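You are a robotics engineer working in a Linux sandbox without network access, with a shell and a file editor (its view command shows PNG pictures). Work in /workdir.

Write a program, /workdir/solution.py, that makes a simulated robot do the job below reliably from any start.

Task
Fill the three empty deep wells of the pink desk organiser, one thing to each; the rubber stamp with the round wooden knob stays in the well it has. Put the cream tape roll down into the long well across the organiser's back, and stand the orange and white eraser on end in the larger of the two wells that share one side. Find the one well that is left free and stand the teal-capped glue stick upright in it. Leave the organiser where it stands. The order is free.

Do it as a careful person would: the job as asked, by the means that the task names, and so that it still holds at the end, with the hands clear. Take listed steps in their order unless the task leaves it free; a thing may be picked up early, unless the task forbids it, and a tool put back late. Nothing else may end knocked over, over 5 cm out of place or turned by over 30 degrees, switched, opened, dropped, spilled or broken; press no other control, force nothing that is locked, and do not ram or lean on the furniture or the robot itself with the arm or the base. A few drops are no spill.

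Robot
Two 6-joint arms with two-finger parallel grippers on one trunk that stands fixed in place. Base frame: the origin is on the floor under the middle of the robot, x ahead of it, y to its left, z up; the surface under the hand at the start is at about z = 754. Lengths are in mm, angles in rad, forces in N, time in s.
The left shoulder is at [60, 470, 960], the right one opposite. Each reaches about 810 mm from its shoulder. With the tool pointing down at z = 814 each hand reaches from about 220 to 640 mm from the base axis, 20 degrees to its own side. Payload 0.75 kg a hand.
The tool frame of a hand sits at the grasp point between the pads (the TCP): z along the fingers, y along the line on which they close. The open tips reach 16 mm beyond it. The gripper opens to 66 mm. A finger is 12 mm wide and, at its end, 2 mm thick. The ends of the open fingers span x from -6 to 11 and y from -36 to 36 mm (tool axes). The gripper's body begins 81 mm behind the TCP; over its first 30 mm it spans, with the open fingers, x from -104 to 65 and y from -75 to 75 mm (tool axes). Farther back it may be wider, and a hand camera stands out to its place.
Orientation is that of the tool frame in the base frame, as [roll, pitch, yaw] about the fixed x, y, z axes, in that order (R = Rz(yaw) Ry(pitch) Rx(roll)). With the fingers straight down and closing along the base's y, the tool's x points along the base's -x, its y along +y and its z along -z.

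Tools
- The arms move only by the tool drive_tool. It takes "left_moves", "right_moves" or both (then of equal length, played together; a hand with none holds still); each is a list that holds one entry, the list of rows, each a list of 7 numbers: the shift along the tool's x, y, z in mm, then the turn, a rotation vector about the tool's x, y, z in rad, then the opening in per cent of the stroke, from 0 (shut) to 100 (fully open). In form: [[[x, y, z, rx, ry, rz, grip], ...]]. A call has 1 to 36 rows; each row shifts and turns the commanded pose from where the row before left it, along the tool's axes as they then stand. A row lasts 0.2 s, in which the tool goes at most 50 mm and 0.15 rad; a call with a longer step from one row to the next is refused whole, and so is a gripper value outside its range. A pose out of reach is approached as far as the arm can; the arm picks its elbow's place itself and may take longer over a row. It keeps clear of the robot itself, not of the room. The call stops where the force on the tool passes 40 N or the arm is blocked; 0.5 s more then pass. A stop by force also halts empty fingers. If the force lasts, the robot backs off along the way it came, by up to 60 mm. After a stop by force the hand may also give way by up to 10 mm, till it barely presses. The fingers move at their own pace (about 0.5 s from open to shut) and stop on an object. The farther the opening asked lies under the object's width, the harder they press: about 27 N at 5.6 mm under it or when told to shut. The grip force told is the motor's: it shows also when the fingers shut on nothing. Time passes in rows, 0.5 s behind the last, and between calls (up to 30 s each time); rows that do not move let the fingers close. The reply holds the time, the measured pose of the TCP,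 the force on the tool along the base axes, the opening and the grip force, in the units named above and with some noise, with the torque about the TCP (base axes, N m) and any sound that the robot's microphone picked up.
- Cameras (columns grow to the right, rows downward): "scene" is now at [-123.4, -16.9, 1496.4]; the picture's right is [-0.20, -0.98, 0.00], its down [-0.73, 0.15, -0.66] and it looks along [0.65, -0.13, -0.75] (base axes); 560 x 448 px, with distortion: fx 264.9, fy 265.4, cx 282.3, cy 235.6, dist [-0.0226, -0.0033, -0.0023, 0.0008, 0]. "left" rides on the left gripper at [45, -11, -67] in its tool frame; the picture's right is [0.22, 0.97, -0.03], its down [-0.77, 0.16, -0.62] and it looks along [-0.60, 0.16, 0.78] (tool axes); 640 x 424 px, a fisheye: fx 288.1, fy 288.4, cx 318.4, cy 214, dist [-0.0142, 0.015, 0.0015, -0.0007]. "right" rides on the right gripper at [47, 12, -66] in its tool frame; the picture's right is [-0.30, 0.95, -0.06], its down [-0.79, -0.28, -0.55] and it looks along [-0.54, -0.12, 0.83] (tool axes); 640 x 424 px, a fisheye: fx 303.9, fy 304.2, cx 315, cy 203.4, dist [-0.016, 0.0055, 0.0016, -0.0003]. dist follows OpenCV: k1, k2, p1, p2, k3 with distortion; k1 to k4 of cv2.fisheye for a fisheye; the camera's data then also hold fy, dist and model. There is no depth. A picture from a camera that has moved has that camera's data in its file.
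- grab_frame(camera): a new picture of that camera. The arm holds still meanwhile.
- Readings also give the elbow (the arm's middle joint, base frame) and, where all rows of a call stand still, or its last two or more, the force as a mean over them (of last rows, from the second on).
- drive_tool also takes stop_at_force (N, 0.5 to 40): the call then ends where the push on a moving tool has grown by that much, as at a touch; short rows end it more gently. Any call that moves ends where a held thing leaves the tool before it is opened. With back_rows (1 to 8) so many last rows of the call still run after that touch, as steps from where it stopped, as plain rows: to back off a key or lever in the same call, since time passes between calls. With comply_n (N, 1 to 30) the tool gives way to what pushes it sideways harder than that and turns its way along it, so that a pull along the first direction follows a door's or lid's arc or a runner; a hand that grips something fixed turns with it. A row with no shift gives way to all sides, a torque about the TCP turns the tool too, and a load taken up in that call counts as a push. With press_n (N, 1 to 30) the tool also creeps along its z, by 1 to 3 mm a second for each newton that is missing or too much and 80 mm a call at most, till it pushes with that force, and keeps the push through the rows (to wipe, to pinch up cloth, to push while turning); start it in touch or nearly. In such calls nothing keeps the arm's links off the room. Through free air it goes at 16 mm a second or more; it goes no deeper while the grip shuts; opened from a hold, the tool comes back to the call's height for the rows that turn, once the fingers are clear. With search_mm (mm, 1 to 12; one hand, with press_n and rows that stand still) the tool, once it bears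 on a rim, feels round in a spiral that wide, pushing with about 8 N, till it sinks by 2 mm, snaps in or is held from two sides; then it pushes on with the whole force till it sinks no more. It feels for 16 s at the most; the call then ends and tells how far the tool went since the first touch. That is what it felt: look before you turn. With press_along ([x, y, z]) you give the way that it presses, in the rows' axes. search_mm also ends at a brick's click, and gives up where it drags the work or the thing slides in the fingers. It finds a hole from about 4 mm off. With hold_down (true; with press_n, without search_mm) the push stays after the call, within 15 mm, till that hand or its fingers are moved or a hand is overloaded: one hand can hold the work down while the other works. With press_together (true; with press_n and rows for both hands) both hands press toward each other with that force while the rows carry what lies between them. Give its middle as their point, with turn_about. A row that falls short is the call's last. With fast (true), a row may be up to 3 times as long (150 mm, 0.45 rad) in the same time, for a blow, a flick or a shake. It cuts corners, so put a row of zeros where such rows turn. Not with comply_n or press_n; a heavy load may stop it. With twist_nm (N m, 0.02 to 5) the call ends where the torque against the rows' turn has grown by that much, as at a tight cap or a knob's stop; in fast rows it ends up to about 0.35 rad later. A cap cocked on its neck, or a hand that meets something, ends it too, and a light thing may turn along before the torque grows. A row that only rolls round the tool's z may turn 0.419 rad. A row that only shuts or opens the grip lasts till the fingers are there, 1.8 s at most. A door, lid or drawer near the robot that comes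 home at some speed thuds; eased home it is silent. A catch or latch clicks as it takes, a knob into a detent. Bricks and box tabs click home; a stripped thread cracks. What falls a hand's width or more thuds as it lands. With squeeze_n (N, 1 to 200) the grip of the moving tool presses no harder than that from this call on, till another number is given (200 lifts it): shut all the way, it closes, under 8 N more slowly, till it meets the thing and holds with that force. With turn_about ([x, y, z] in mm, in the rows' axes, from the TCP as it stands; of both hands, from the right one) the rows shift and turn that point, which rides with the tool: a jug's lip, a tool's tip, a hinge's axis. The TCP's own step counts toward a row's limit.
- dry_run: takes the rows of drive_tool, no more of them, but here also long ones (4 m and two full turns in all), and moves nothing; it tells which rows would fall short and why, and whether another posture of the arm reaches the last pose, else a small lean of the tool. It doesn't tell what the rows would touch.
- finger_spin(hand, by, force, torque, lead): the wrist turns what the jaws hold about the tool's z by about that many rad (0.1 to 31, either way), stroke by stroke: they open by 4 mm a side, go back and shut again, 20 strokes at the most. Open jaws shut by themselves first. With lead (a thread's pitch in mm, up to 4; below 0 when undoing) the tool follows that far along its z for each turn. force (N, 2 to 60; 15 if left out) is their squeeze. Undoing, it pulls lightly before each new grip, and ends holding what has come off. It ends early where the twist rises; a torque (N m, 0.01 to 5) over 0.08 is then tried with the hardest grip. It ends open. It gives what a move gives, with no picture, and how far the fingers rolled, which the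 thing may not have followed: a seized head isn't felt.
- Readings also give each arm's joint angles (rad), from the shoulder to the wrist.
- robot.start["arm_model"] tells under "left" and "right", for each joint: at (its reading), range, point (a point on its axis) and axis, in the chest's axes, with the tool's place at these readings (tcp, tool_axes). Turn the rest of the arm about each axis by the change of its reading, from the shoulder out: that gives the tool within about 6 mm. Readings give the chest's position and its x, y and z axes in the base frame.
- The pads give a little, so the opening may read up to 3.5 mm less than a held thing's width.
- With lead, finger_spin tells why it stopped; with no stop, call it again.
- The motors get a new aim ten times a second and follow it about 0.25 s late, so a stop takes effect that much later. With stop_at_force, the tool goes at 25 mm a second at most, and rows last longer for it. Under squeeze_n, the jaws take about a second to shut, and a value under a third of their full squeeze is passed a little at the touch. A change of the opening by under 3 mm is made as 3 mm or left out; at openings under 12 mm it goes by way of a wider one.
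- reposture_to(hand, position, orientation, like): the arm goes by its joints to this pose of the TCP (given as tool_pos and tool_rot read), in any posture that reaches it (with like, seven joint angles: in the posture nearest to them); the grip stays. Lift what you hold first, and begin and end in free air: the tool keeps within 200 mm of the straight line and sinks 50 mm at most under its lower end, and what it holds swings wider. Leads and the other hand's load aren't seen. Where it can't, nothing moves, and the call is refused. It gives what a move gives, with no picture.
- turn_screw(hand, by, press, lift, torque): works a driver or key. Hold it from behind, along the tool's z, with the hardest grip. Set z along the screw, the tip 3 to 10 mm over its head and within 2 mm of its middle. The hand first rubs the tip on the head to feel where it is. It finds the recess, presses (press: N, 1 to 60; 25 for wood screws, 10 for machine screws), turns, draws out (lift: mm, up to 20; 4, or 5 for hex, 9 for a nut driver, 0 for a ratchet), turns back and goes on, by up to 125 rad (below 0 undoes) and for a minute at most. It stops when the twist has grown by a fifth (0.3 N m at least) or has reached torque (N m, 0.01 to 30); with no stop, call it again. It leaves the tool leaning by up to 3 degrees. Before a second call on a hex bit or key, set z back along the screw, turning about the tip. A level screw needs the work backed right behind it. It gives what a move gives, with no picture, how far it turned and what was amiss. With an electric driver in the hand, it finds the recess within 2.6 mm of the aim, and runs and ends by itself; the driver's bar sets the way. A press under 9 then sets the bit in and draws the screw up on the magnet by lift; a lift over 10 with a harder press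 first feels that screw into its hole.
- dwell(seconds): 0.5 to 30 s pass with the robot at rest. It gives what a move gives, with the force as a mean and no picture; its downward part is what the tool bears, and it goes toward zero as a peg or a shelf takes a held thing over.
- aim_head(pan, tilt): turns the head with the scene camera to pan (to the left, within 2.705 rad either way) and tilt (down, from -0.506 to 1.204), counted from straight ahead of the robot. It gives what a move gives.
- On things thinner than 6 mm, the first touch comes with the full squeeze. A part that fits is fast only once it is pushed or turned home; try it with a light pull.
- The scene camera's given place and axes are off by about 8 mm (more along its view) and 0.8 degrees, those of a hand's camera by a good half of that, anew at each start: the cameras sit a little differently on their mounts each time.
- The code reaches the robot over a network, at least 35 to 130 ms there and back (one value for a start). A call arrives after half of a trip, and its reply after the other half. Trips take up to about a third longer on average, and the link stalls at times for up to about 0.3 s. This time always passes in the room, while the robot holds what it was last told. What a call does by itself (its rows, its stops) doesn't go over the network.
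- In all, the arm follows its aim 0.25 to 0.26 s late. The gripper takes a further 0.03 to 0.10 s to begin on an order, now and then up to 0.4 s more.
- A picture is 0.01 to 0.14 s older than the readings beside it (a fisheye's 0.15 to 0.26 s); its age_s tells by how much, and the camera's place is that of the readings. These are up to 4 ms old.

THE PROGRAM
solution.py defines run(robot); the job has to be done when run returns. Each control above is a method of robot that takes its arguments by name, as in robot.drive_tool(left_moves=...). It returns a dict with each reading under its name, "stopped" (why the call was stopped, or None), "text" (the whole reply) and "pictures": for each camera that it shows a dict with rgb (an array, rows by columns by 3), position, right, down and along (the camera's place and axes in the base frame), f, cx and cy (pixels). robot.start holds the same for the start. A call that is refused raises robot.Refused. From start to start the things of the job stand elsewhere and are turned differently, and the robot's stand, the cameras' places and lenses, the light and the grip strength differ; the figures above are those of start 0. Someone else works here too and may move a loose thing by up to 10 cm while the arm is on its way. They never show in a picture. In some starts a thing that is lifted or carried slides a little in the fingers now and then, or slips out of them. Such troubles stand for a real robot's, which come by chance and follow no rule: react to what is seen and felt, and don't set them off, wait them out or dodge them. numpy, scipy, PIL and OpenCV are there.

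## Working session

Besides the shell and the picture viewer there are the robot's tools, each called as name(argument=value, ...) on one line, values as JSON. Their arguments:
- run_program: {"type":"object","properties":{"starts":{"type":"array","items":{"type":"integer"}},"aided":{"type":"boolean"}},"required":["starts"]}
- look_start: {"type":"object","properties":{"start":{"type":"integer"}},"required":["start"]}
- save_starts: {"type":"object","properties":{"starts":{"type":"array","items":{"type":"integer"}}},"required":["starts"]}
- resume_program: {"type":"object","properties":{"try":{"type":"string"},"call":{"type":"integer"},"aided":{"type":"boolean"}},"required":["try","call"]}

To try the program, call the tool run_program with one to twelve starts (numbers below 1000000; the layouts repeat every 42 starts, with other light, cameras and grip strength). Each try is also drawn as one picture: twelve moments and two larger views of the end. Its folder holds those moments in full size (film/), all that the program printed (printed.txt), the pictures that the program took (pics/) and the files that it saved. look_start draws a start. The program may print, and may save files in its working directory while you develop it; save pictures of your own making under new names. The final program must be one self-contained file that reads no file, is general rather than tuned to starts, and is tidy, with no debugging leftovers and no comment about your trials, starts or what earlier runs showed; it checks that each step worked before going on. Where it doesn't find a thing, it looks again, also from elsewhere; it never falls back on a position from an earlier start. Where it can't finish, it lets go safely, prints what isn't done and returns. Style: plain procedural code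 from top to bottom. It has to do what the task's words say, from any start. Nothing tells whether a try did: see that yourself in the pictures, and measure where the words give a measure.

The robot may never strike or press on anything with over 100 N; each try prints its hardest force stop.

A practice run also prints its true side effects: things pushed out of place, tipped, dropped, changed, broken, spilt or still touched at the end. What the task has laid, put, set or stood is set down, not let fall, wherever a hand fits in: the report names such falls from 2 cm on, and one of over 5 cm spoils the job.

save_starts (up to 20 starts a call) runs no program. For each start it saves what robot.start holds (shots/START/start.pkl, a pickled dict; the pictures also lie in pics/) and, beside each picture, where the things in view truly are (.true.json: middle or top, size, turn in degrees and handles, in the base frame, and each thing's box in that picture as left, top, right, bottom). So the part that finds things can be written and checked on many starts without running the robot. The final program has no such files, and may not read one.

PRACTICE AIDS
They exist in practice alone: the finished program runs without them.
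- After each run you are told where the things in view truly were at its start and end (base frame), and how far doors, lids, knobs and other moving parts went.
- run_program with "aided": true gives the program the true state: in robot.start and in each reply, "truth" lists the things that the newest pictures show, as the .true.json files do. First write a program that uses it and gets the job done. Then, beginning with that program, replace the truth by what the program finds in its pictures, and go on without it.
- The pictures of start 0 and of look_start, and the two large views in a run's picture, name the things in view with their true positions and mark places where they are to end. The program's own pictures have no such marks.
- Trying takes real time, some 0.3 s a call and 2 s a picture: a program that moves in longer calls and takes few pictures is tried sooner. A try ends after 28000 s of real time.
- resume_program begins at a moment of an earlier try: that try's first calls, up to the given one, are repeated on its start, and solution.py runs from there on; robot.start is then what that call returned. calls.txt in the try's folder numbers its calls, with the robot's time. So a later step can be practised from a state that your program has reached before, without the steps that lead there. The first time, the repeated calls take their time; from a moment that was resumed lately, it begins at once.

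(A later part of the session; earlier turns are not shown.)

```bash
cd /workdir && cat src/c_vision.py
```

```text
# ------------------------------------------------------------------ cameras

def given_camera_pose(picture):
    pose = shift(picture['position'])
    axes = np.array([picture['right'], picture['down'], picture['along']], float).T
    pose[:3, :3] = Rotation.from_matrix(axes).as_matrix()
    return pose


def radial_terms(k, a, b):
    """The scale and the two offsets of the plain lens model at (a, b)."""
    r2 = np.minimum(a * a + b * b, 4.0)
    return (1 + r2 * (k[0] + r2 * (k[1] + r2 * k[4])),
            2 * k[2] * a * b + k[3] * (r2 + 2 * a * a), k[2] * (r2 + 2 * b * b) + 2 * k[3] * a * b)


def project(picture, points):
    """Pixels of points given in the camera's frame."""
    k = picture['dist']
    x, y, z = np.moveaxis(points, -1, 0)
    if picture['model'] == 'fisheye':
        radius = np.maximum(np.hypot(x, y), 1e-9)
        angle = np.arctan2(radius, z)
        scale = angle * np.polyval([*k[3::-1], 1], np.minimum(angle, 1.4) ** 2) / radius
        a, b = x * scale, y * scale
    else:
        a, b = x / np.maximum(z, 1), y / np.maximum(z, 1)
        scale, da, db = radial_terms(k, a, b)
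        a, b = a * scale + da, b * scale + db
    return np.stack([picture['f'] * a + picture['cx'], picture['fy'] * b + picture['cy']], -1)


def rays(picture, pixels):
    """Unit directions, in the camera's frame, of pixels."""
    k = picture['dist']
    x = (pixels[..., 0] - picture['cx']) / picture['f']
    y = (pixels[..., 1] - picture['cy']) / picture['fy']
    if picture['model'] == 'fisheye':
        angle = radius = np.maximum(np.hypot(x, y), 1e-9)
        for _ in range(12):
            angle = (angle + radius / np.polyval([*k[3::-1], 1], np.minimum(angle, 1.4) ** 2)) / 2
        return np.stack([x / radius * np.sin(angle), y / radius * np.sin(angle), np.cos(angle)], -1)
    a, b = x, y
    for _ in range(12):
        scale, da, db = radial_terms(k, a, b)
        a, b = (x - da) / scale, (y - db) / scale
    return unit(np.stack([a, b, np.ones_like(a)], -1))


def on_level(camera, directions, height):
    """Where rays of a camera meet a level plane; rays that rise end far away."""
    directions = directions @ camera[:3, :3].T
    return camera[:3, 3] + directions * ((height - camera[2, 3]) / np.minimum(directions[..., 2:], -1e-3))


def sample(image, pixels, outside=np.nan):
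    return map_coordinates(image, [pixels[..., 1], pixels[..., 0]], order=1, cval=outside, output=float)


def edge_normals(picture, pose, points, directions):
    """Pixels of points on a model's edges, and the edges' normals in the picture."""
    pixels = project(picture, apply(pose, points))
    along = unit(project(picture, apply(pose, points + directions)) - pixels)
    return pixels, along[:, ::-1] * [-1, 1]


def direction_kinds(normals):
    """Which of eight directions, over half a turn, each normal is nearest to."""
    return np.round(np.arctan2(normals[:, 1], normals[:, 0]) * 8 / np.pi).astype(int) % 8


def profiles(image, pixels, normals, steps):
    """The image across each edge point, averaged a little along the edge."""
    across = pixels[:, None] + normals[:, None] * steps[:, None]
    along = (normals[:, ::-1] * [1, -1])[:, None]
    return np.mean([sample(image, across + along * k) for k in (-1.5, -0.5, 0.5, 1.5)], 0)


def hull_mask(picture, corners, grow=0):
    """The part of the picture that the convex hull of a few corners (camera frame) covers."""
    mask = np.zeros(picture['rgb'].shape[:2], np.uint8)
    between = np.linspace(corners[:, None], corners[None], 7).reshape(-1, 3)
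    between = between[between[:, 2] > 0]
    if len(between) > 2:
        cv2.fillConvexPoly(mask, cv2.convexHull(project(picture, between).round().astype(np.int32)), 1)
    return grown(mask, grow)


def grown(mask, pixels):
    return cv2.dilate(mask.astype(np.uint8), np.ones((2 * pixels + 1, 2 * pixels + 1), np.uint8)) > 0


# ------------------------------------------------------------------ seeing the fingers

def finger_outline(opening):
    """Points on the open fingers' outline, its direction there and a way into the finger."""
    points, directions, inward = [], [], []
    for side in (-1, 1):
        corners = finger_corners(np.linspace(2, 34, 12), opening, side)
        for edge in (corners[0], corners[3]):
            points.append(edge)
            directions.append(np.tile(unit(edge[1] - edge[0]), (12, 1)))
            inward.append(corners.mean(0) - edge)
        points.append(grid(np.linspace(0, 6.7, 5), [side * opening / 2], [TIP_Z]))
        directions.append(np.tile([1, 0, 0], (5, 1)))
        inward.append(np.tile([0, 3 * side, 0], (5, 1)))
    return np.vstack(points), np.vstack(directions), np.vstack(inward)


def fit_mount(picture, mount, opening):
    """The camera's pose in the tool frame, from the fingers' outline, and how many points agree."""
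    points, directions, inward = finger_outline(opening)
    grey = gaussian_filter(picture['rgb'].mean(2), 0.7)

    def outward(pose):
        pixels, normals = edge_normals(picture, inverse(pose), points, directions)
        away = pixels - project(picture, apply(inverse(pose), points + inward))
        return pixels, normals * np.sign((away * normals).sum(1))[:, None]

    normals = outward(mount)[1]
    offsets = grid(np.arange(-12, 13), np.arange(-12, 13), np.arange(-18, 19, 2))
    tried = project(picture, apply(inverse(mount), points) - offsets[:, None])
    level = gaussian_filter(np.log(grey + 25), 1.0)
    contrast = np.nan_to_num(sample(level, tried + 2.5 * normals) - sample(level, tried - 2.5 * normals))
    error = np.r_[offsets[np.clip(contrast, -0.5, 0.5).mean(1).argmax()], 0, 0, 0]
    spread = np.array([3, 3, 5, 0.005, 0.005, 0.005])
    for reach in (5, 2.5):
        pixels, normals = outward(mount @ from_vector(error))
        steps = np.arange(-reach - 1, reach + 1.01, 0.125)
        profile = profiles(grey, pixels, normals, steps)
        rise = np.nan_to_num(profile[:, 16:] - profile[:, :-16])
        found, clear = pixels + normals * steps[8:-8][rise.argmax(1), None], rise.max(1) > 12

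        def misfit(vector):
            moved = project(picture, apply(inverse(mount @ from_vector(vector)), points))
            return np.r_[((moved - found) * normals).sum(1)[clear] / 0.3, vector / spread]

        result = least_squares(misfit, error, loss='cauchy', f_scale=2.5, x_scale=spread)
        error = result.x
    return mount @ from_vector(error), int((np.abs(result.fun[:-6]) < 2).sum())


def finger_mask(picture, mount, opening):
    """The part of a hand camera's picture that its own fingers cover."""
    mask = np.zeros(picture['rgb'].shape[:2], bool)
    for side, depths in itertools.product((-1, 1), ([0, 25], [25, 49], [49, 62], [62, 85])):
        corners = finger_corners(depths, opening, side).reshape(-1, 3)
        mask |= hull_mask(picture, apply(inverse(mount), corners), 3)
    return mask


# ------------------------------------------------------------------ seeing the organiser

def rim_image(picture):
    """An image in which the rims stand out from both the desk and the wells."""
    rgb = picture['rgb'].astype(np.float32)
    return rgb[..., 0] - 0.55 * rgb[..., 1]


def search_rims(picture, pose, span=60):
    """A rough pose of the organiser (camera frame), slid and turned onto the bright lines."""
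    image = rim_image(picture)
    smooth = gaussian_filter(picture['rgb'].astype(np.float32), (1.5, 1.5, 0))
    reddish = smooth[..., 0] > 1.15 * smooth[..., 1] + 4
    if not reddish.any():
        return pose
    xx, xy, yy = [gaussian_filter(image, 1.8, order=order) / (0.04 * np.median(image[reddish]))
                  for order in ((0, 2), (1, 1), (2, 0))]
    lines = []
    for angle in np.arange(8) * np.pi / 8:
        c, s = np.cos(angle), np.sin(angle)
        ridge = (np.clip(-(c * c * xx + 2 * c * s * xy + s * s * yy), 0, 1) * reddish).astype(np.float32)
        lines.append(np.pad(cv2.blur(cv2.dilate(ridge, np.ones((3, 3))), (3, 3)), 2 * span))
    best, middle = -1.0, apply(pose, [[0, 0, RIM_HEIGHT]])[0]
    for angle, farther in grid(np.radians(np.arange(-12, 13, 2)), np.linspace(-0.07, 0.07, 5)):
        tried = shift(farther * middle) @ pose @ turn('z', angle)
        pixels, normals = edge_normals(picture, tried, RIM[::2], RIM_DIRECTION[::2])
        votes = np.zeros((2 * span + 1, 2 * span + 1), np.float32)
        for (u, v), kind in zip(pixels.round().astype(int), direction_kinds(normals)):
            if -span <= u < image.shape[1] + span and -span <= v < image.shape[0] + span:
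                votes += lines[kind][v + span:v + 3 * span + 1, u + span:u + 3 * span + 1]
        if votes.max() > best:
            best, chosen = votes.max(), tried
            target = pixels + np.unravel_index(votes.argmax(), votes.shape)[::-1] - span

    def misfit(vector):
        moved = project(picture, apply(from_vector(vector) @ chosen, RIM[::2]))
        return np.r_[(moved - target).ravel() / 10, vector[:3] / 8]

    return from_vector(least_squares(misfit, np.zeros(6), x_scale=[1, 1, 1, 0.01, 0.01, 0.01]).x) @ chosen


def fit_rims(picture, pose, hidden):
    """The organiser's exact pose in the camera frame, or None if its rims aren't where they should be."""
    image = gaussian_filter(rim_image(picture), 0.7)
    for reach in (7, 3, 3):
        pixels, normals = edge_normals(picture, pose, RIM, RIM_DIRECTION)
        in_view = sample(hidden.astype(float), pixels, 1.0) == 0
        stride = np.clip(0.7 * picture['f'] / length(apply(pose, RIM)), 0.8, 2.5)[:, None]
        steps = np.arange(-reach - 4, reach + 4.01, 0.25)
        profile = profiles(image, pixels, normals * stride, steps)
        middle, before, after = profile[:, 16:-16], profile[:, :-32], profile[:, 32:]
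        height = np.nan_to_num(middle - np.maximum(before, after) / 2 - (before + after) / 4, nan=-1)
        peak = np.nan_to_num(middle - (profile[:, 6:-26] + profile[:, 26:-6]) / 2, nan=-1)
        near = np.abs(np.arange(height.shape[1]) - height.argmax(1)[:, None]) <= 6
        found = pixels + normals * stride * steps[16:-16][np.where(near, peak, -9).argmax(1), None]
        clear = in_view & (height.max(1) > 4)
        if clear.sum() < 40:
            return None

        def misfit(vector):
            moved = project(picture, apply(pose @ about([0, 0, RIM_HEIGHT], from_vector(vector)), RIM))
            return ((moved - found) * normals / stride).sum(1)[clear]

        result = least_squares(misfit, np.zeros(6), loss='cauchy', f_scale=reach / 6,
                               x_scale=[1, 1, 1, 0.01, 0.01, 0.01])
        pose = pose @ about([0, 0, RIM_HEIGHT], from_vector(result.x))
    agreeing = (np.abs(result.fun) < 0.8).sum()
    return pose if agreeing >= max(50, 0.65 * in_view.sum()) else None


# ------------------------------------------------------------------ seeing the loose things

def tints(picture):
    """How much redder, yellower and lighter than the desk each pixel is, as logarithms."""
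    rgb = cv2.GaussianBlur(picture['rgb'].astype(np.float32), (0, 0), 1.0) + 4
    darkest = rgb.min(2)
    logs = np.log(rgb / np.median(rgb[darkest >= np.percentile(darkest, 75)], 0))
    red, yellow, light = logs[..., 0] - logs[..., 1], logs[..., 1] - logs[..., 2], logs[..., 1]
    grey = ((np.abs(red) < 0.08) & (np.abs(yellow) < 0.11) & (light > -0.6)).astype(np.float32)
    return red, yellow - cv2.blur(yellow * grey, (121, 121)) / (cv2.blur(grey, (121, 121)) + 0.02), light


def colour_mask(view, name):
    red, yellow, light = view['tints']
    if name == 'organiser':
        return (red > 0.17) & (yellow < 0.08 + 0.4 * red) & (light > -2.2)
    if name == 'glue stick':
        return (red < -0.3) & (yellow > -0.3) & (light > -1.8)
    if name == 'tape roll':
        return (yellow > 0.06 + 0.5 * np.maximum(red - 0.05, 0)) & (red > -0.04) & (red < 0.22) & (light > -1.0)
    orange = yellow > 0.05 + 0.36 * np.minimum(red, 0.7)
    return (red > 0.22) & (orange | ~view['organiser']) & (light > -2.0)


def blobs(mask, least):
    """The connected parts of a mask that have at least so many pixels, the largest first."""
    mask = cv2.morphologyEx(mask.astype(np.uint8), cv2.MORPH_CLOSE, np.ones((3, 3), np.uint8))
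    count, labels, stats, _ = cv2.connectedComponentsWithStats(mask)
    order = sorted(range(1, count), key=lambda label: -stats[label, cv2.CC_STAT_AREA])
    return [labels == label for label in order[:8] if stats[label, cv2.CC_STAT_AREA] >= least]


def outline_rays(view, blob):
    """Rays through a blob's outline, moved onto the sharpest change of colour next to it."""
    contour = max(cv2.findContours(blob.astype(np.uint8), cv2.RETR_EXTERNAL, cv2.CHAIN_APPROX_NONE)[0], key=len)
    filled = cv2.drawContours(np.zeros(blob.shape, np.float32), [contour], 0, 1.0, -1)
    pixels = contour[::1 + len(contour) // 160, 0]
    pixels = pixels[~view['hidden'][pixels[:, 1], pixels[:, 0]]].astype(float)
    slopes = np.gradient(cv2.GaussianBlur(filled, (0, 0), 2.5))[::-1]
    normals = -unit(np.stack([sample(slope, pixels, 0) for slope in slopes], -1))
    steps = np.arange(-3, 3.51, 0.25)
    rgb = cv2.GaussianBlur(view['picture']['rgb'].astype(np.float32), (0, 0), 0.6)
    profile = np.stack([profiles(rgb[..., c], pixels, normals, steps) for c in range(3)], -1)
    change = profile[:, 6:] - profile[:, :-6]
    change = length(change - 0.6 * change.mean(2, keepdims=True))
    whole = np.isfinite(change).all(1)
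    return rays(view['picture'], (pixels + normals * steps[3:-3][np.nan_to_num(change).argmax(1), None])[whole])


def hull_order(points):
    """The numbers of those points (camera frame) that make up their outline."""
    flat = points / (points @ unit(points.mean(0)))[:, None]
    return cv2.convexHull(flat[:, :2].astype(np.float32) * 1000, returnPoints=False)[:, 0]


def hull_misfit(outline, points):
    """The angle by which each ray passes outside the convex hull of points (camera frame)."""
    hull = points[hull_order(points)]
    normals = unit(np.cross(hull, np.roll(hull, 1, 0)))
    return (outline @ (normals * -np.sign(normals @ points.mean(0))[:, None]).T).max(1)


def outline_misfit(name, outline, pose):
    """The angle from each ray to the nearest border of the thing's colour, at a pose in the camera frame."""
    eye = -pose[:3, 3] @ pose[:3, :3]
    misfits = np.array([np.ones(len(outline))] + [hull_misfit(outline, apply(pose, points))
                                                  for points, faces in COLOURED[name]
                                                  if (eye - points[0]) @ faces >= 0])
    return misfits[np.abs(misfits).argmin(0), np.arange(len(outline))]


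def fit_outline(view, name, outline, pose_at, spread):
    """Fits the numbers of pose_at, which gives the thing's pose in the camera frame, to its outline.

    Each number is expected near 0, within its spread. Gives the pose and a cost that is near 0 for
    a perfect fit and 1 or more for none.
    """
    spread, scale = np.asarray(spread, float), view['picture']['f']

    def misfit(numbers, soft):
        off = outline_misfit(name, outline, pose_at(numbers)) * scale
        return np.r_[np.sign(off) * soft * np.sqrt(np.log1p((off / soft) ** 2)), 1.5 * numbers / spread]

    numbers = np.zeros(len(spread))
    for soft in (5.0, 0.7):
        numbers = least_squares(misfit, numbers, args=(soft,), x_scale=spread, max_nfev=20, ftol=1e-3).x
    pose = pose_at(numbers)
    off = outline_misfit(name, outline, pose) * scale
    return pose, np.mean(off ** 2 / (off ** 2 + 1.5))


def hull_area(pixels):
    return cv2.contourArea(cv2.convexHull(pixels.astype(np.float32)))


def white_end_contrast(view, pose):
    """How much lighter the lying eraser's white end is than the shadow round it, if it has this pose."""
    flat = np.abs(pose[2, :3]) < 0.5
    border = np.vstack([grid([-1, 1], [-1, 1], np.linspace(0.45, 0.9, 5)), grid([-0.4, 0.4], [-0.4, 0.4], [1])])
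    top = np.where(flat, border * (HALF['eraser'] - 2.5), pose[2, :3] * HALF['eraser'])
    foot = np.where(flat, border * (HALF['eraser'] + 1.5), -pose[2, :3] * HALF['eraser'])
    light = np.where(view['hidden'], np.nan, view['tints'][2])
    contrast = sample(light, pixels_of(view, apply(pose, top))) - sample(light, pixels_of(view, apply(pose, foot)))
    return np.clip(np.nan_to_num(contrast, nan=0.1), -0.4, 0.4).mean()


def pixels_of(view, points):
    return project(view['picture'], apply(inverse(view['camera']), points))


def find_on_desk(view, name, level, mask, before):
    """The pose of a thing that rests on a level and shows in the mask of its colour, or None.

    It is taken to rest on the same face as in the pose before, unless another fits clearly better.
    """
    to_camera = inverse(view['camera'])
    middle_before = apply(resting(name, before, level), COLOURED_POINTS[name])[:, 2].mean()
    best, least = None, 0.6
    for blob in blobs(mask, 12):
        pixels, outline = np.argwhere(blob)[:, ::-1], outline_rays(view, blob)
        if len(outline) < 10:
            continue
        whole = not (blob & view['hidden']).any()
        direction, area = rays(view['picture'], pixels.mean(0)), hull_area(pixels) + len(outline) / 2
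        for rank, rest in enumerate(RESTS[name]):
            looks_round = rank == 0 and name in ('glue stick', 'tape roll')
            guesses = resting(name, turn('z', np.arange(1 if looks_round else 24) * np.pi / 12) @ rest, level)
            middles = apply(guesses, COLOURED_POINTS[name]).mean(1)
            guesses = shift(on_level(view['camera'], direction, middles[0, 2]) - middles) @ guesses
            rough = [np.abs(outline_misfit(name, outline, to_camera @ guess)).mean() for guess in guesses]
            for guess in guesses[np.argmin(rough) % 12::12]:
                if not 0.25 < area / hull_area(pixels_of(view, apply(guess, COLOURED_POINTS[name]))) < 1.8:
                    continue
                pose, cost = fit_outline(view, name, outline, lambda n: to_camera @ slid(guess, n),
                                         [20, 20, 0.001 if looks_round else 1])
                pose = view['camera'] @ pose
                filled = area / hull_area(pixels_of(view, apply(pose, COLOURED_POINTS[name])))
                cost += max(0, (0.75 if whole else 0.45) - filled)
                cost += (0.06 + 100 / area) * (abs(middles[0, 2] - middle_before) > 3)
                if name == 'eraser' and rank < 2:
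                    cost += 0.1 - min(white_end_contrast(view, pose), 0.15)
                if cost < least:
                    best, least = pose, cost
    return best


def edge_points(name, pose):
    """Points on the thing's visible edges at a pose in the camera frame, and the steps between them."""
    eye, points, directions = -pose[:3, 3] @ pose[:3, :3], [], []
    for corners, faces in COLOURED[name] + PLAIN[name]:
        if (eye - corners[0]) @ faces >= 0:
            hull = corners[hull_order(apply(pose, corners))]
            for first, last in zip(hull, np.roll(hull, 1, 0)):
                count = int(length(last - first) / 3) + 1
                points.append(np.linspace(first, last, 2 * count + 1)[1::2])
                directions.append(np.tile((last - first) / count, (count, 1)))
    points, directions = np.vstack(points), np.vstack(directions)
    visible = depth_inside(name, points + 8 * unit(eye - points)) < 0.9
    return points[visible], directions[visible]


def slopes_across(image, blur):
    """The steepness of an image with several channels in each of eight directions."""
    du, dv = [gaussian_filter(image, (blur, blur, 0), order=order) for order in ((0, 1, 0), (1, 0, 0))]
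    return np.array([length(du * np.cos(angle) + dv * np.sin(angle)) for angle in np.arange(8) * np.pi / 8], np.float32)


def edge_images(view, name):
    """How clear an edge each pixel is, from 0 to 1, by direction. Borders of the thing's colour count most."""
    slopes = slopes_across(np.log(view['picture']['rgb'].astype(np.float32) + 30), 1.3)
    slopes = np.maximum(slopes - 0.7 * gaussian_filter(slopes, (0, 4, 4)), 0) / (2.5 * np.median(slopes))
    coloured = cv2.medianBlur(colour_mask(view, name).astype(np.uint8), 5)[..., None].astype(np.float32)
    return slopes ** 2 / (slopes ** 2 + 1) * np.minimum(0.5 + 4 * slopes_across(coloured, 2.5), 1)


def track(view, name, pose_at, spread):
    """Finds the numbers of pose_at, near 0 within their spread, that put the thing's edges on the picture's.

    pose_at gives poses in the camera frame. Also gives how clear the edges are there, from 0 to 1.
    """
    picture, edges = view['picture'], edge_images(view, name)
    chance, best = np.random.default_rng(0), np.zeros((1, len(spread)))
    for count, scale, reach in ((7000, 1, 11), (3000, 0.2, 7), (2000, 0.1, 3), (1000, 0.05, 1), (600, 0.03, 1)):
        points, directions = edge_points(name, pose_at(best[0]))
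        pixels, normals = edge_normals(picture, pose_at(best[0]), points, directions)
        used = np.flatnonzero(sample(view['robot'].astype(float), pixels, 1.0) == 0)[::1 + reach // 6]
        if len(used) < 8:
            return best[0], 0.0
        weights = length(project(picture, apply(pose_at(best[0]), points + directions)) - pixels)[used]
        images = np.array([cv2.blur(cv2.dilate(image, np.ones((reach, reach))), (reach // 2 * 2 + 1,) * 2) for image in edges])
        images[:, view['robot']] = images[:, [0, -1]] = images[..., [0, -1]] = 0.3
        first, second, third = best[chance.integers(len(best), size=(3, count))]
        noise = chance.normal(0, spread, first.shape) * scale * chance.random((count, 1)) ** 0.5
        tried = np.vstack([best, first + noise + (second - third) * chance.random((count, 1)) ** 3])
        pixels = project(picture, apply(pose_at(tried), points[used]).astype(np.float32))
        u, v = np.clip(pixels, 0, np.array(edges.shape[:0:-1]) - 1).round().astype(int).T
        scores = np.average(images[direction_kinds(normals[used])[:, None], v, u], 0, weights)
        order = np.argsort(0.02 * length(tried / spread) - scores)
        best = tried[order[:count // 60]]
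    return best[0], scores[order[0]]
```

```bash
cd /workdir && cat src/d_clear.py src/e_motion.py
```

```text
# ------------------------------------------------------------------ reaching and keeping clear

JOINT_LOW = np.array([-2.9, -1.7, 0.7, -1.6, 0.35, -2.95])
JOINT_HIGH = np.array([2.9, 1.18, 2.9, 1.6, 2.13, 2.95])
PARKED = np.array([0.3, -0.5, 1.8, 0.0, 1.75, 0.3])
ASIDE = np.array([0.0, 0.1, 1.3, 0.0, 1.85, 0.0])


def box_points(low, high):
    """Points spread over the faces of a box."""
    points = grid(*[np.linspace(a, b, int((b - a) / 31) + 2) for a, b in zip(low, high)])
    return points[((points == low) | (points == high)).any(1)]


# The gripper's rail, motor, camera and wrist in the tool frame, and the forearm in its own frame.
BODY = np.vstack([box_points([-40, -76, -108], [28, 76, -80]), box_points([-104, -26, -140], [-44, 26, -81]),
                  box_points([45, -28, -111], [70, 28, -62]), rings([(42, z) for z in (-130, -165, -200, -230)], 8)])
FOREARM_POINTS = apply(turn('y', -QUARTER), rings([(32, z) for z in np.linspace(25, FOREARM, 11)], 6))
PLATFORM = grid([-400, 182], [-600, 600], [835])
ARM_BASE = grid([-80, 80], [-80, 80], [40])
DIVIDER = grid([-11, 11], [-5, 700], [215])


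def true_pose(arm, joints):
    """Where the tool really is at these joint readings."""
    return shift(arm['errors'][6:]) @ nominal_pose(arm['hand'], joints + arm['errors'][:6])


def joints_for(arm, pose):
    return nominal_joints(arm['hand'], shift(-arm['errors'][6:]) @ pose) - arm['errors'][:6]


def joint_room(joints):
    """The least angle that is left to a joint's limit; below 0 the pose is out of reach."""
    return np.minimum(joints - JOINT_LOW, JOINT_HIGH - joints).min(-1)


def strain(joints):
    """A cost for postures near a limit, with a stretched elbow or with a twisted forearm."""
    room = joint_room(joints)
    return (np.where(room > 0, 40 * np.maximum(0.12 - room, 0), np.inf)
            + 25 * np.maximum(1 - joints[..., 2], 0) + 4 * np.maximum(np.abs(joints[..., 3]) - 0.7, 0))


def finger_points(opening, spacing=12):
    """Points along the fingers' edges and under their carriages, in the tool frame."""
    depths = np.arange(0, 62, spacing)
    return np.vstack([finger_corners(depths, opening, side).reshape(-1, 3) for side in (-1, 1)]
                     + [grid([-40, -6, 27], side * (opening / 2 + np.array([0, 27])), [-55]) for side in (-1, 1)])


def tool_points(arm):
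    """Points on the fingers and on what they hold, in the tool frame."""
    held = [apply(arm['held at'], SURFACE[arm['holds']])] if arm['holds'] else []
    return np.vstack([finger_points(arm['opening'])] + held)


def standing_obstacles(cell, apart_from=None):
    """The corner points of all that stands on or at the desk."""
    found = [PLATFORM] + [SHOULDER[hand] + ARM_BASE for hand in HANDS]
    found += [apply(pose, SURFACE[name]) for name, pose in cell['things'].items() if name != apart_from]
    found += [apply(cell[name], points) for name, points in (('organiser', ORGANISER_BOX), ('divider', DIVIDER))
              if name in cell]
    return found


def obstacles(cell, arm):
    """The standing obstacles and the other arm's gripper."""
    return standing_obstacles(cell) + [apply(true_pose(other, other['joints']), BODY)
                                       for other in cell['arms'] if other is not arm]


def gap_to(obstacle_list, points):
    """The least distance of each set of points from upright boxes round the obstacles."""
    x, y, z = np.ascontiguousarray(np.moveaxis(points, -1, 0), np.float32)
    least = np.full(x.shape[:-1], np.inf)
    for corners in obstacle_list:
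        (mx, my), (long, wide), angle = cv2.minAreaRect(corners[:, :2].astype(np.float32))
        c, s = float(np.cos(np.radians(angle))), float(np.sin(np.radians(angle)))
        beside = np.maximum(np.abs(c * x + s * y - (c * mx + s * my)) - long / 2,
                            np.abs(c * y - s * x - (c * my - s * mx)) - wide / 2)
        least = np.minimum(least, np.maximum(beside, z - float(corners[:, 2].max())).min(-1))
    return least


def arm_gap(arm, joints, points, obstacle_list):
    """How far the forearm, the gripper's body and more points of the tool stay from the obstacles."""
    gaps, points = [], np.vstack([points, BODY])
    for part in np.array_split(joints.reshape(-1, 6), 1 + joints.size // 1500):
        forearm = apply(forearm_pose(arm['hand'], part + arm['errors'][:6]), FOREARM_POINTS) + arm['errors'][6:]
        gaps.append(gap_to(obstacle_list, np.concatenate([apply(true_pose(arm, part), points), forearm], 1)))
    return np.concatenate(gaps).reshape(joints.shape[:-1])


def desk_slab(cell, height=0):
    return grid([-2000, 2000], [-2000, 2000], [cell['desk'] + height])


def free_path(cell, arm, goal):
    """A short, smooth way through joint space that keeps well off everything, or None."""
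    points, obstacle_list = tool_points(arm), obstacles(cell, arm) + [desk_slab(cell)]
    share = np.linspace(0, 1, 33)[:, None]
    straight, bulges = np.linspace(arm['joints'], goal, 33), 4 * share * (1 - share) * np.c_[1 - share, share]
    chance, detour = np.random.default_rng(0), np.zeros((2, 6))
    for count, scale in ((1, 0), (80, 0.5), (60, 0.3), (40, 0.15), (80, 0.5), (60, 0.2)):
        detours = detour + chance.normal(0, 1, (count, 2, 6)) * np.linspace(0, scale, count)[:, None, None]
        paths = straight + bulges @ detours
        gaps = arm_gap(arm, paths, points, obstacle_list)
        wanted = np.minimum(gaps[:, :1] + 80 * length(paths - paths[:, :1]),
                            gaps[:, -1:] + 80 * length(paths - paths[:, -1:]))
        short = np.maximum(np.minimum(wanted, 35 + arm['doubt']) - gaps, 0).max(1)
        beyond = np.maximum(np.minimum(joint_room(straight), 0) - joint_room(paths), 0).max(1)
        best = np.argmin(short + 1000 * beyond + 8 * length(np.diff(paths, axis=1)).sum(1))
        detour = detours[best]
        if short[best] < 5:
            break
    return paths[best] if gaps[best].min() > min(8 + arm['doubt'], *gaps[best, [0, -1]] - 2) else None


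# ------------------------------------------------------------------ moving

# A joint stays behind its command by about PLAY, and the shoulder sags the more the farther it reaches.
PLAY = np.array([0.002, 0.016, 0.006, 0.002, 0.003, 0.003])
SAG_PER_MM = np.array([0, 9e-5, 0, 0, 0, 0])
FINE, ROUGH = 1.8, 30.0


def read_pose(reply, hand):
    pose = shift(reply[hand + '_tool_pos'])
    pose[:3, :3] = Rotation.from_euler('xyz', reply[hand + '_tool_rot']).as_matrix()
    return pose


def note_readings(arm, reply):
    arm['joints'] = nominal_joints(arm['hand'], read_pose(reply, arm['hand']))
    arm['opening'] = reply[arm['hand'] + '_grip_width']


def new_arm(start, hand):
    mount = inverse(read_pose(start, hand)) @ given_camera_pose(start['pictures'][hand])
    arm = {'hand': hand, 'given mount': mount, 'mount': mount, 'errors': np.zeros(9), 'doubt': 30.0,
           'handicap': 3.0, 'sightings': [], 'way': np.zeros(6), 'play': PLAY, 'grip': 100.0, 'holds': None}
    note_readings(arm, start)
    arm['command'] = arm['joints']
    return arm


def send(cell, arm, commands):
    """Drives through commanded joint angles, and tells whether the robot got through them."""
    poses = nominal_pose(arm['hand'], np.vstack([arm['command'], commands]))
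    rows = np.c_[to_vector(inverse(poses[:-1]) @ poses[1:]), np.full(len(commands), arm['grip'])]
    for part in np.array_split(np.arange(len(rows)), -(-len(rows) // 36)):
        reply = cell['robot'].drive_tool(**{arm['hand'] + '_moves': [rows[part].tolist()]})
        note_readings(arm, reply)
        arm['command'] = commands[part[-1]]
        if reply['stopped']:
            arm['command'], arm['way'] = arm['joints'], np.zeros(6)
        if arm['holds'] and arm['opening'] < 0.7 * grasp_width(arm['holds'], inverse(arm['held at'])):
            name, arm['holds'] = arm['holds'], None
            raise RuntimeError('the %s slipped out of the fingers' % name)
        if reply['stopped']:
            return False
    return True


def follow(cell, arm, path, speed):
    """Moves along joint readings, easing in and out, with commands that make up for play and sag.

    The path begins at the present readings. At speed 1 a row goes 30 mm or turns by 0.11 rad, but
    less with a stretched arm, whose friction shows as a large force.
    """
    poses = nominal_pose(arm['hand'], path)
    steps = to_vector(inverse(poses[:-1]) @ poses[1:])
    effort = np.max([length(steps[:, :3]) / 30, length(steps[:, 3:]) / 0.11,
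                     np.abs(np.diff(path, axis=0)).max(1) / 0.13], 0)
    along = np.r_[0, np.cumsum(effort * np.interp(path[1:, 2], [0.7, 1.1], [1.8, 1]) + 1e-9)]
    count = int(along[-1] / speed) + 4
    pace = np.minimum(np.minimum(np.arange(count), np.arange(count)[::-1]) + 1, 4)
    marks = np.r_[0, np.cumsum(pace)] / pace.sum() * along[-1]
    path = np.stack([np.interp(marks, along, joint) for joint in path.T], 1)
    ways = [arm['way']]
    for step in np.diff(path, axis=0):
        ways.append(np.clip(ways[-1] + step / 0.0005, -1, 1))
    gripper = apply(nominal_pose(arm['hand'], path), [[0, 0, -130]])[:, 0]
    lead = path + arm['play'] * ways - length((gripper - SHOULDER[arm['hand']])[:, :2])[:, None] * SAG_PER_MM
    arm['way'] = ways[-1]
    return send(cell, arm, (arm['command'] + lead - lead[0])[[*range(1, count + 1), count]])


def tip_offsets(arm, joints):
    """How points round the fingertips would move on going to other joint readings."""
    points = [[0, 0, TIP_Z], [0, 30, 0], [0, -30, 0], [0, 0, 70]]
    moves = apply(nominal_pose(arm['hand'], joints), points) - apply(nominal_pose(arm['hand'], arm['joints']), points)
    return moves.reshape(np.shape(joints)[:-1] + (12,)) / 2


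def settle(cell, arm, joints, tolerance):
    """Corrects what is left of a move. Joints move in small jerks, so as few as possible are used."""
    for attempt in range(6):
        off = tip_offsets(arm, joints)
        if length(off) < tolerance * (1 + attempt / 6):
            return
        if length(off) > tolerance + 4 and attempt > 2:
            break
        effects, choices = tip_offsets(arm, arm['joints'] + np.eye(6) / 1000).T * 1000, []
        for used in grid(*[[0, 1]] * 6)[1:]:
            step = used * np.linalg.solve((effects * used).T @ (effects * used) + 60 * np.eye(6), used * (off @ effects))
            choices.append((length(effects @ step - off) + 0.1 * used.sum() + 0.15 * (step * arm['way'] < 0).sum(), step))
        aim, way = arm['joints'] + min(choices, key=lambda choice: choice[0])[1], arm['way']
        if follow(cell, arm, np.array([arm['joints'], aim]), 0.4):
            arm['play'] = np.clip(arm['play'] + 0.1 * (arm['way'] - way) * (aim - arm['joints']), 0, 1.5 * PLAY)
    if length(tip_offsets(arm, joints)) > tolerance + 4:
        raise RuntimeError('the %s hand is held up' % arm['hand'])


def travel(cell, arm, joints, tolerance=ROUGH):
    """Goes through free air to these joint readings; after a stop it goes on more slowly."""
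    for speed in (1.0, 0.5, 0.3):
        path = free_path(cell, arm, joints)
        if path is not None and follow(cell, arm, path, speed):
            return settle(cell, arm, joints, tolerance)
    raise RuntimeError('the %s arm has no free way' % arm['hand'])


def glide(cell, arm, pose, tolerance=ROUGH):
    """Takes the tool slowly along a straight line to a pose."""
    for speed in (0.25, 0.12):
        here = true_pose(arm, arm['joints'])
        way = to_vector(inverse(here) @ pose)
        path = joints_for(arm, np.array([here @ from_vector(way * share) for share in np.linspace(0, 1, 13)]))
        if follow(cell, arm, path, speed):
            break
    settle(cell, arm, path[-1], tolerance)


def back_out(cell, arm):
    """Raises the tool straight up till it is clear of everything, and opens empty fingers."""
    poses = raised(true_pose(arm, arm['joints']), np.arange(0, 150, 10))
    joints = joints_for(arm, poses)
    gaps = arm_gap(arm, joints, tool_points(arm), standing_obstacles(cell) + [desk_slab(cell, 30)])
    best = np.where(joint_room(joints) > -0.1, np.minimum(gaps, 12), -np.inf).argmax()
    if best:
        glide(cell, arm, poses[best])
    if not arm['holds'] and arm['grip'] < 100:
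        set_opening(cell, arm, STROKE)


def park(cell, apart_from=None):
    for arm in cell['arms']:
        if arm is not apart_from and length(tip_offsets(arm, PARKED)) > 40:
            travel(cell, arm, PARKED)


def set_opening(cell, arm, opening):
    arm['grip'] = float(np.clip(100 * opening / STROKE, 0, 100))
    send(cell, arm, np.tile(arm['command'], (3, 1)))
```

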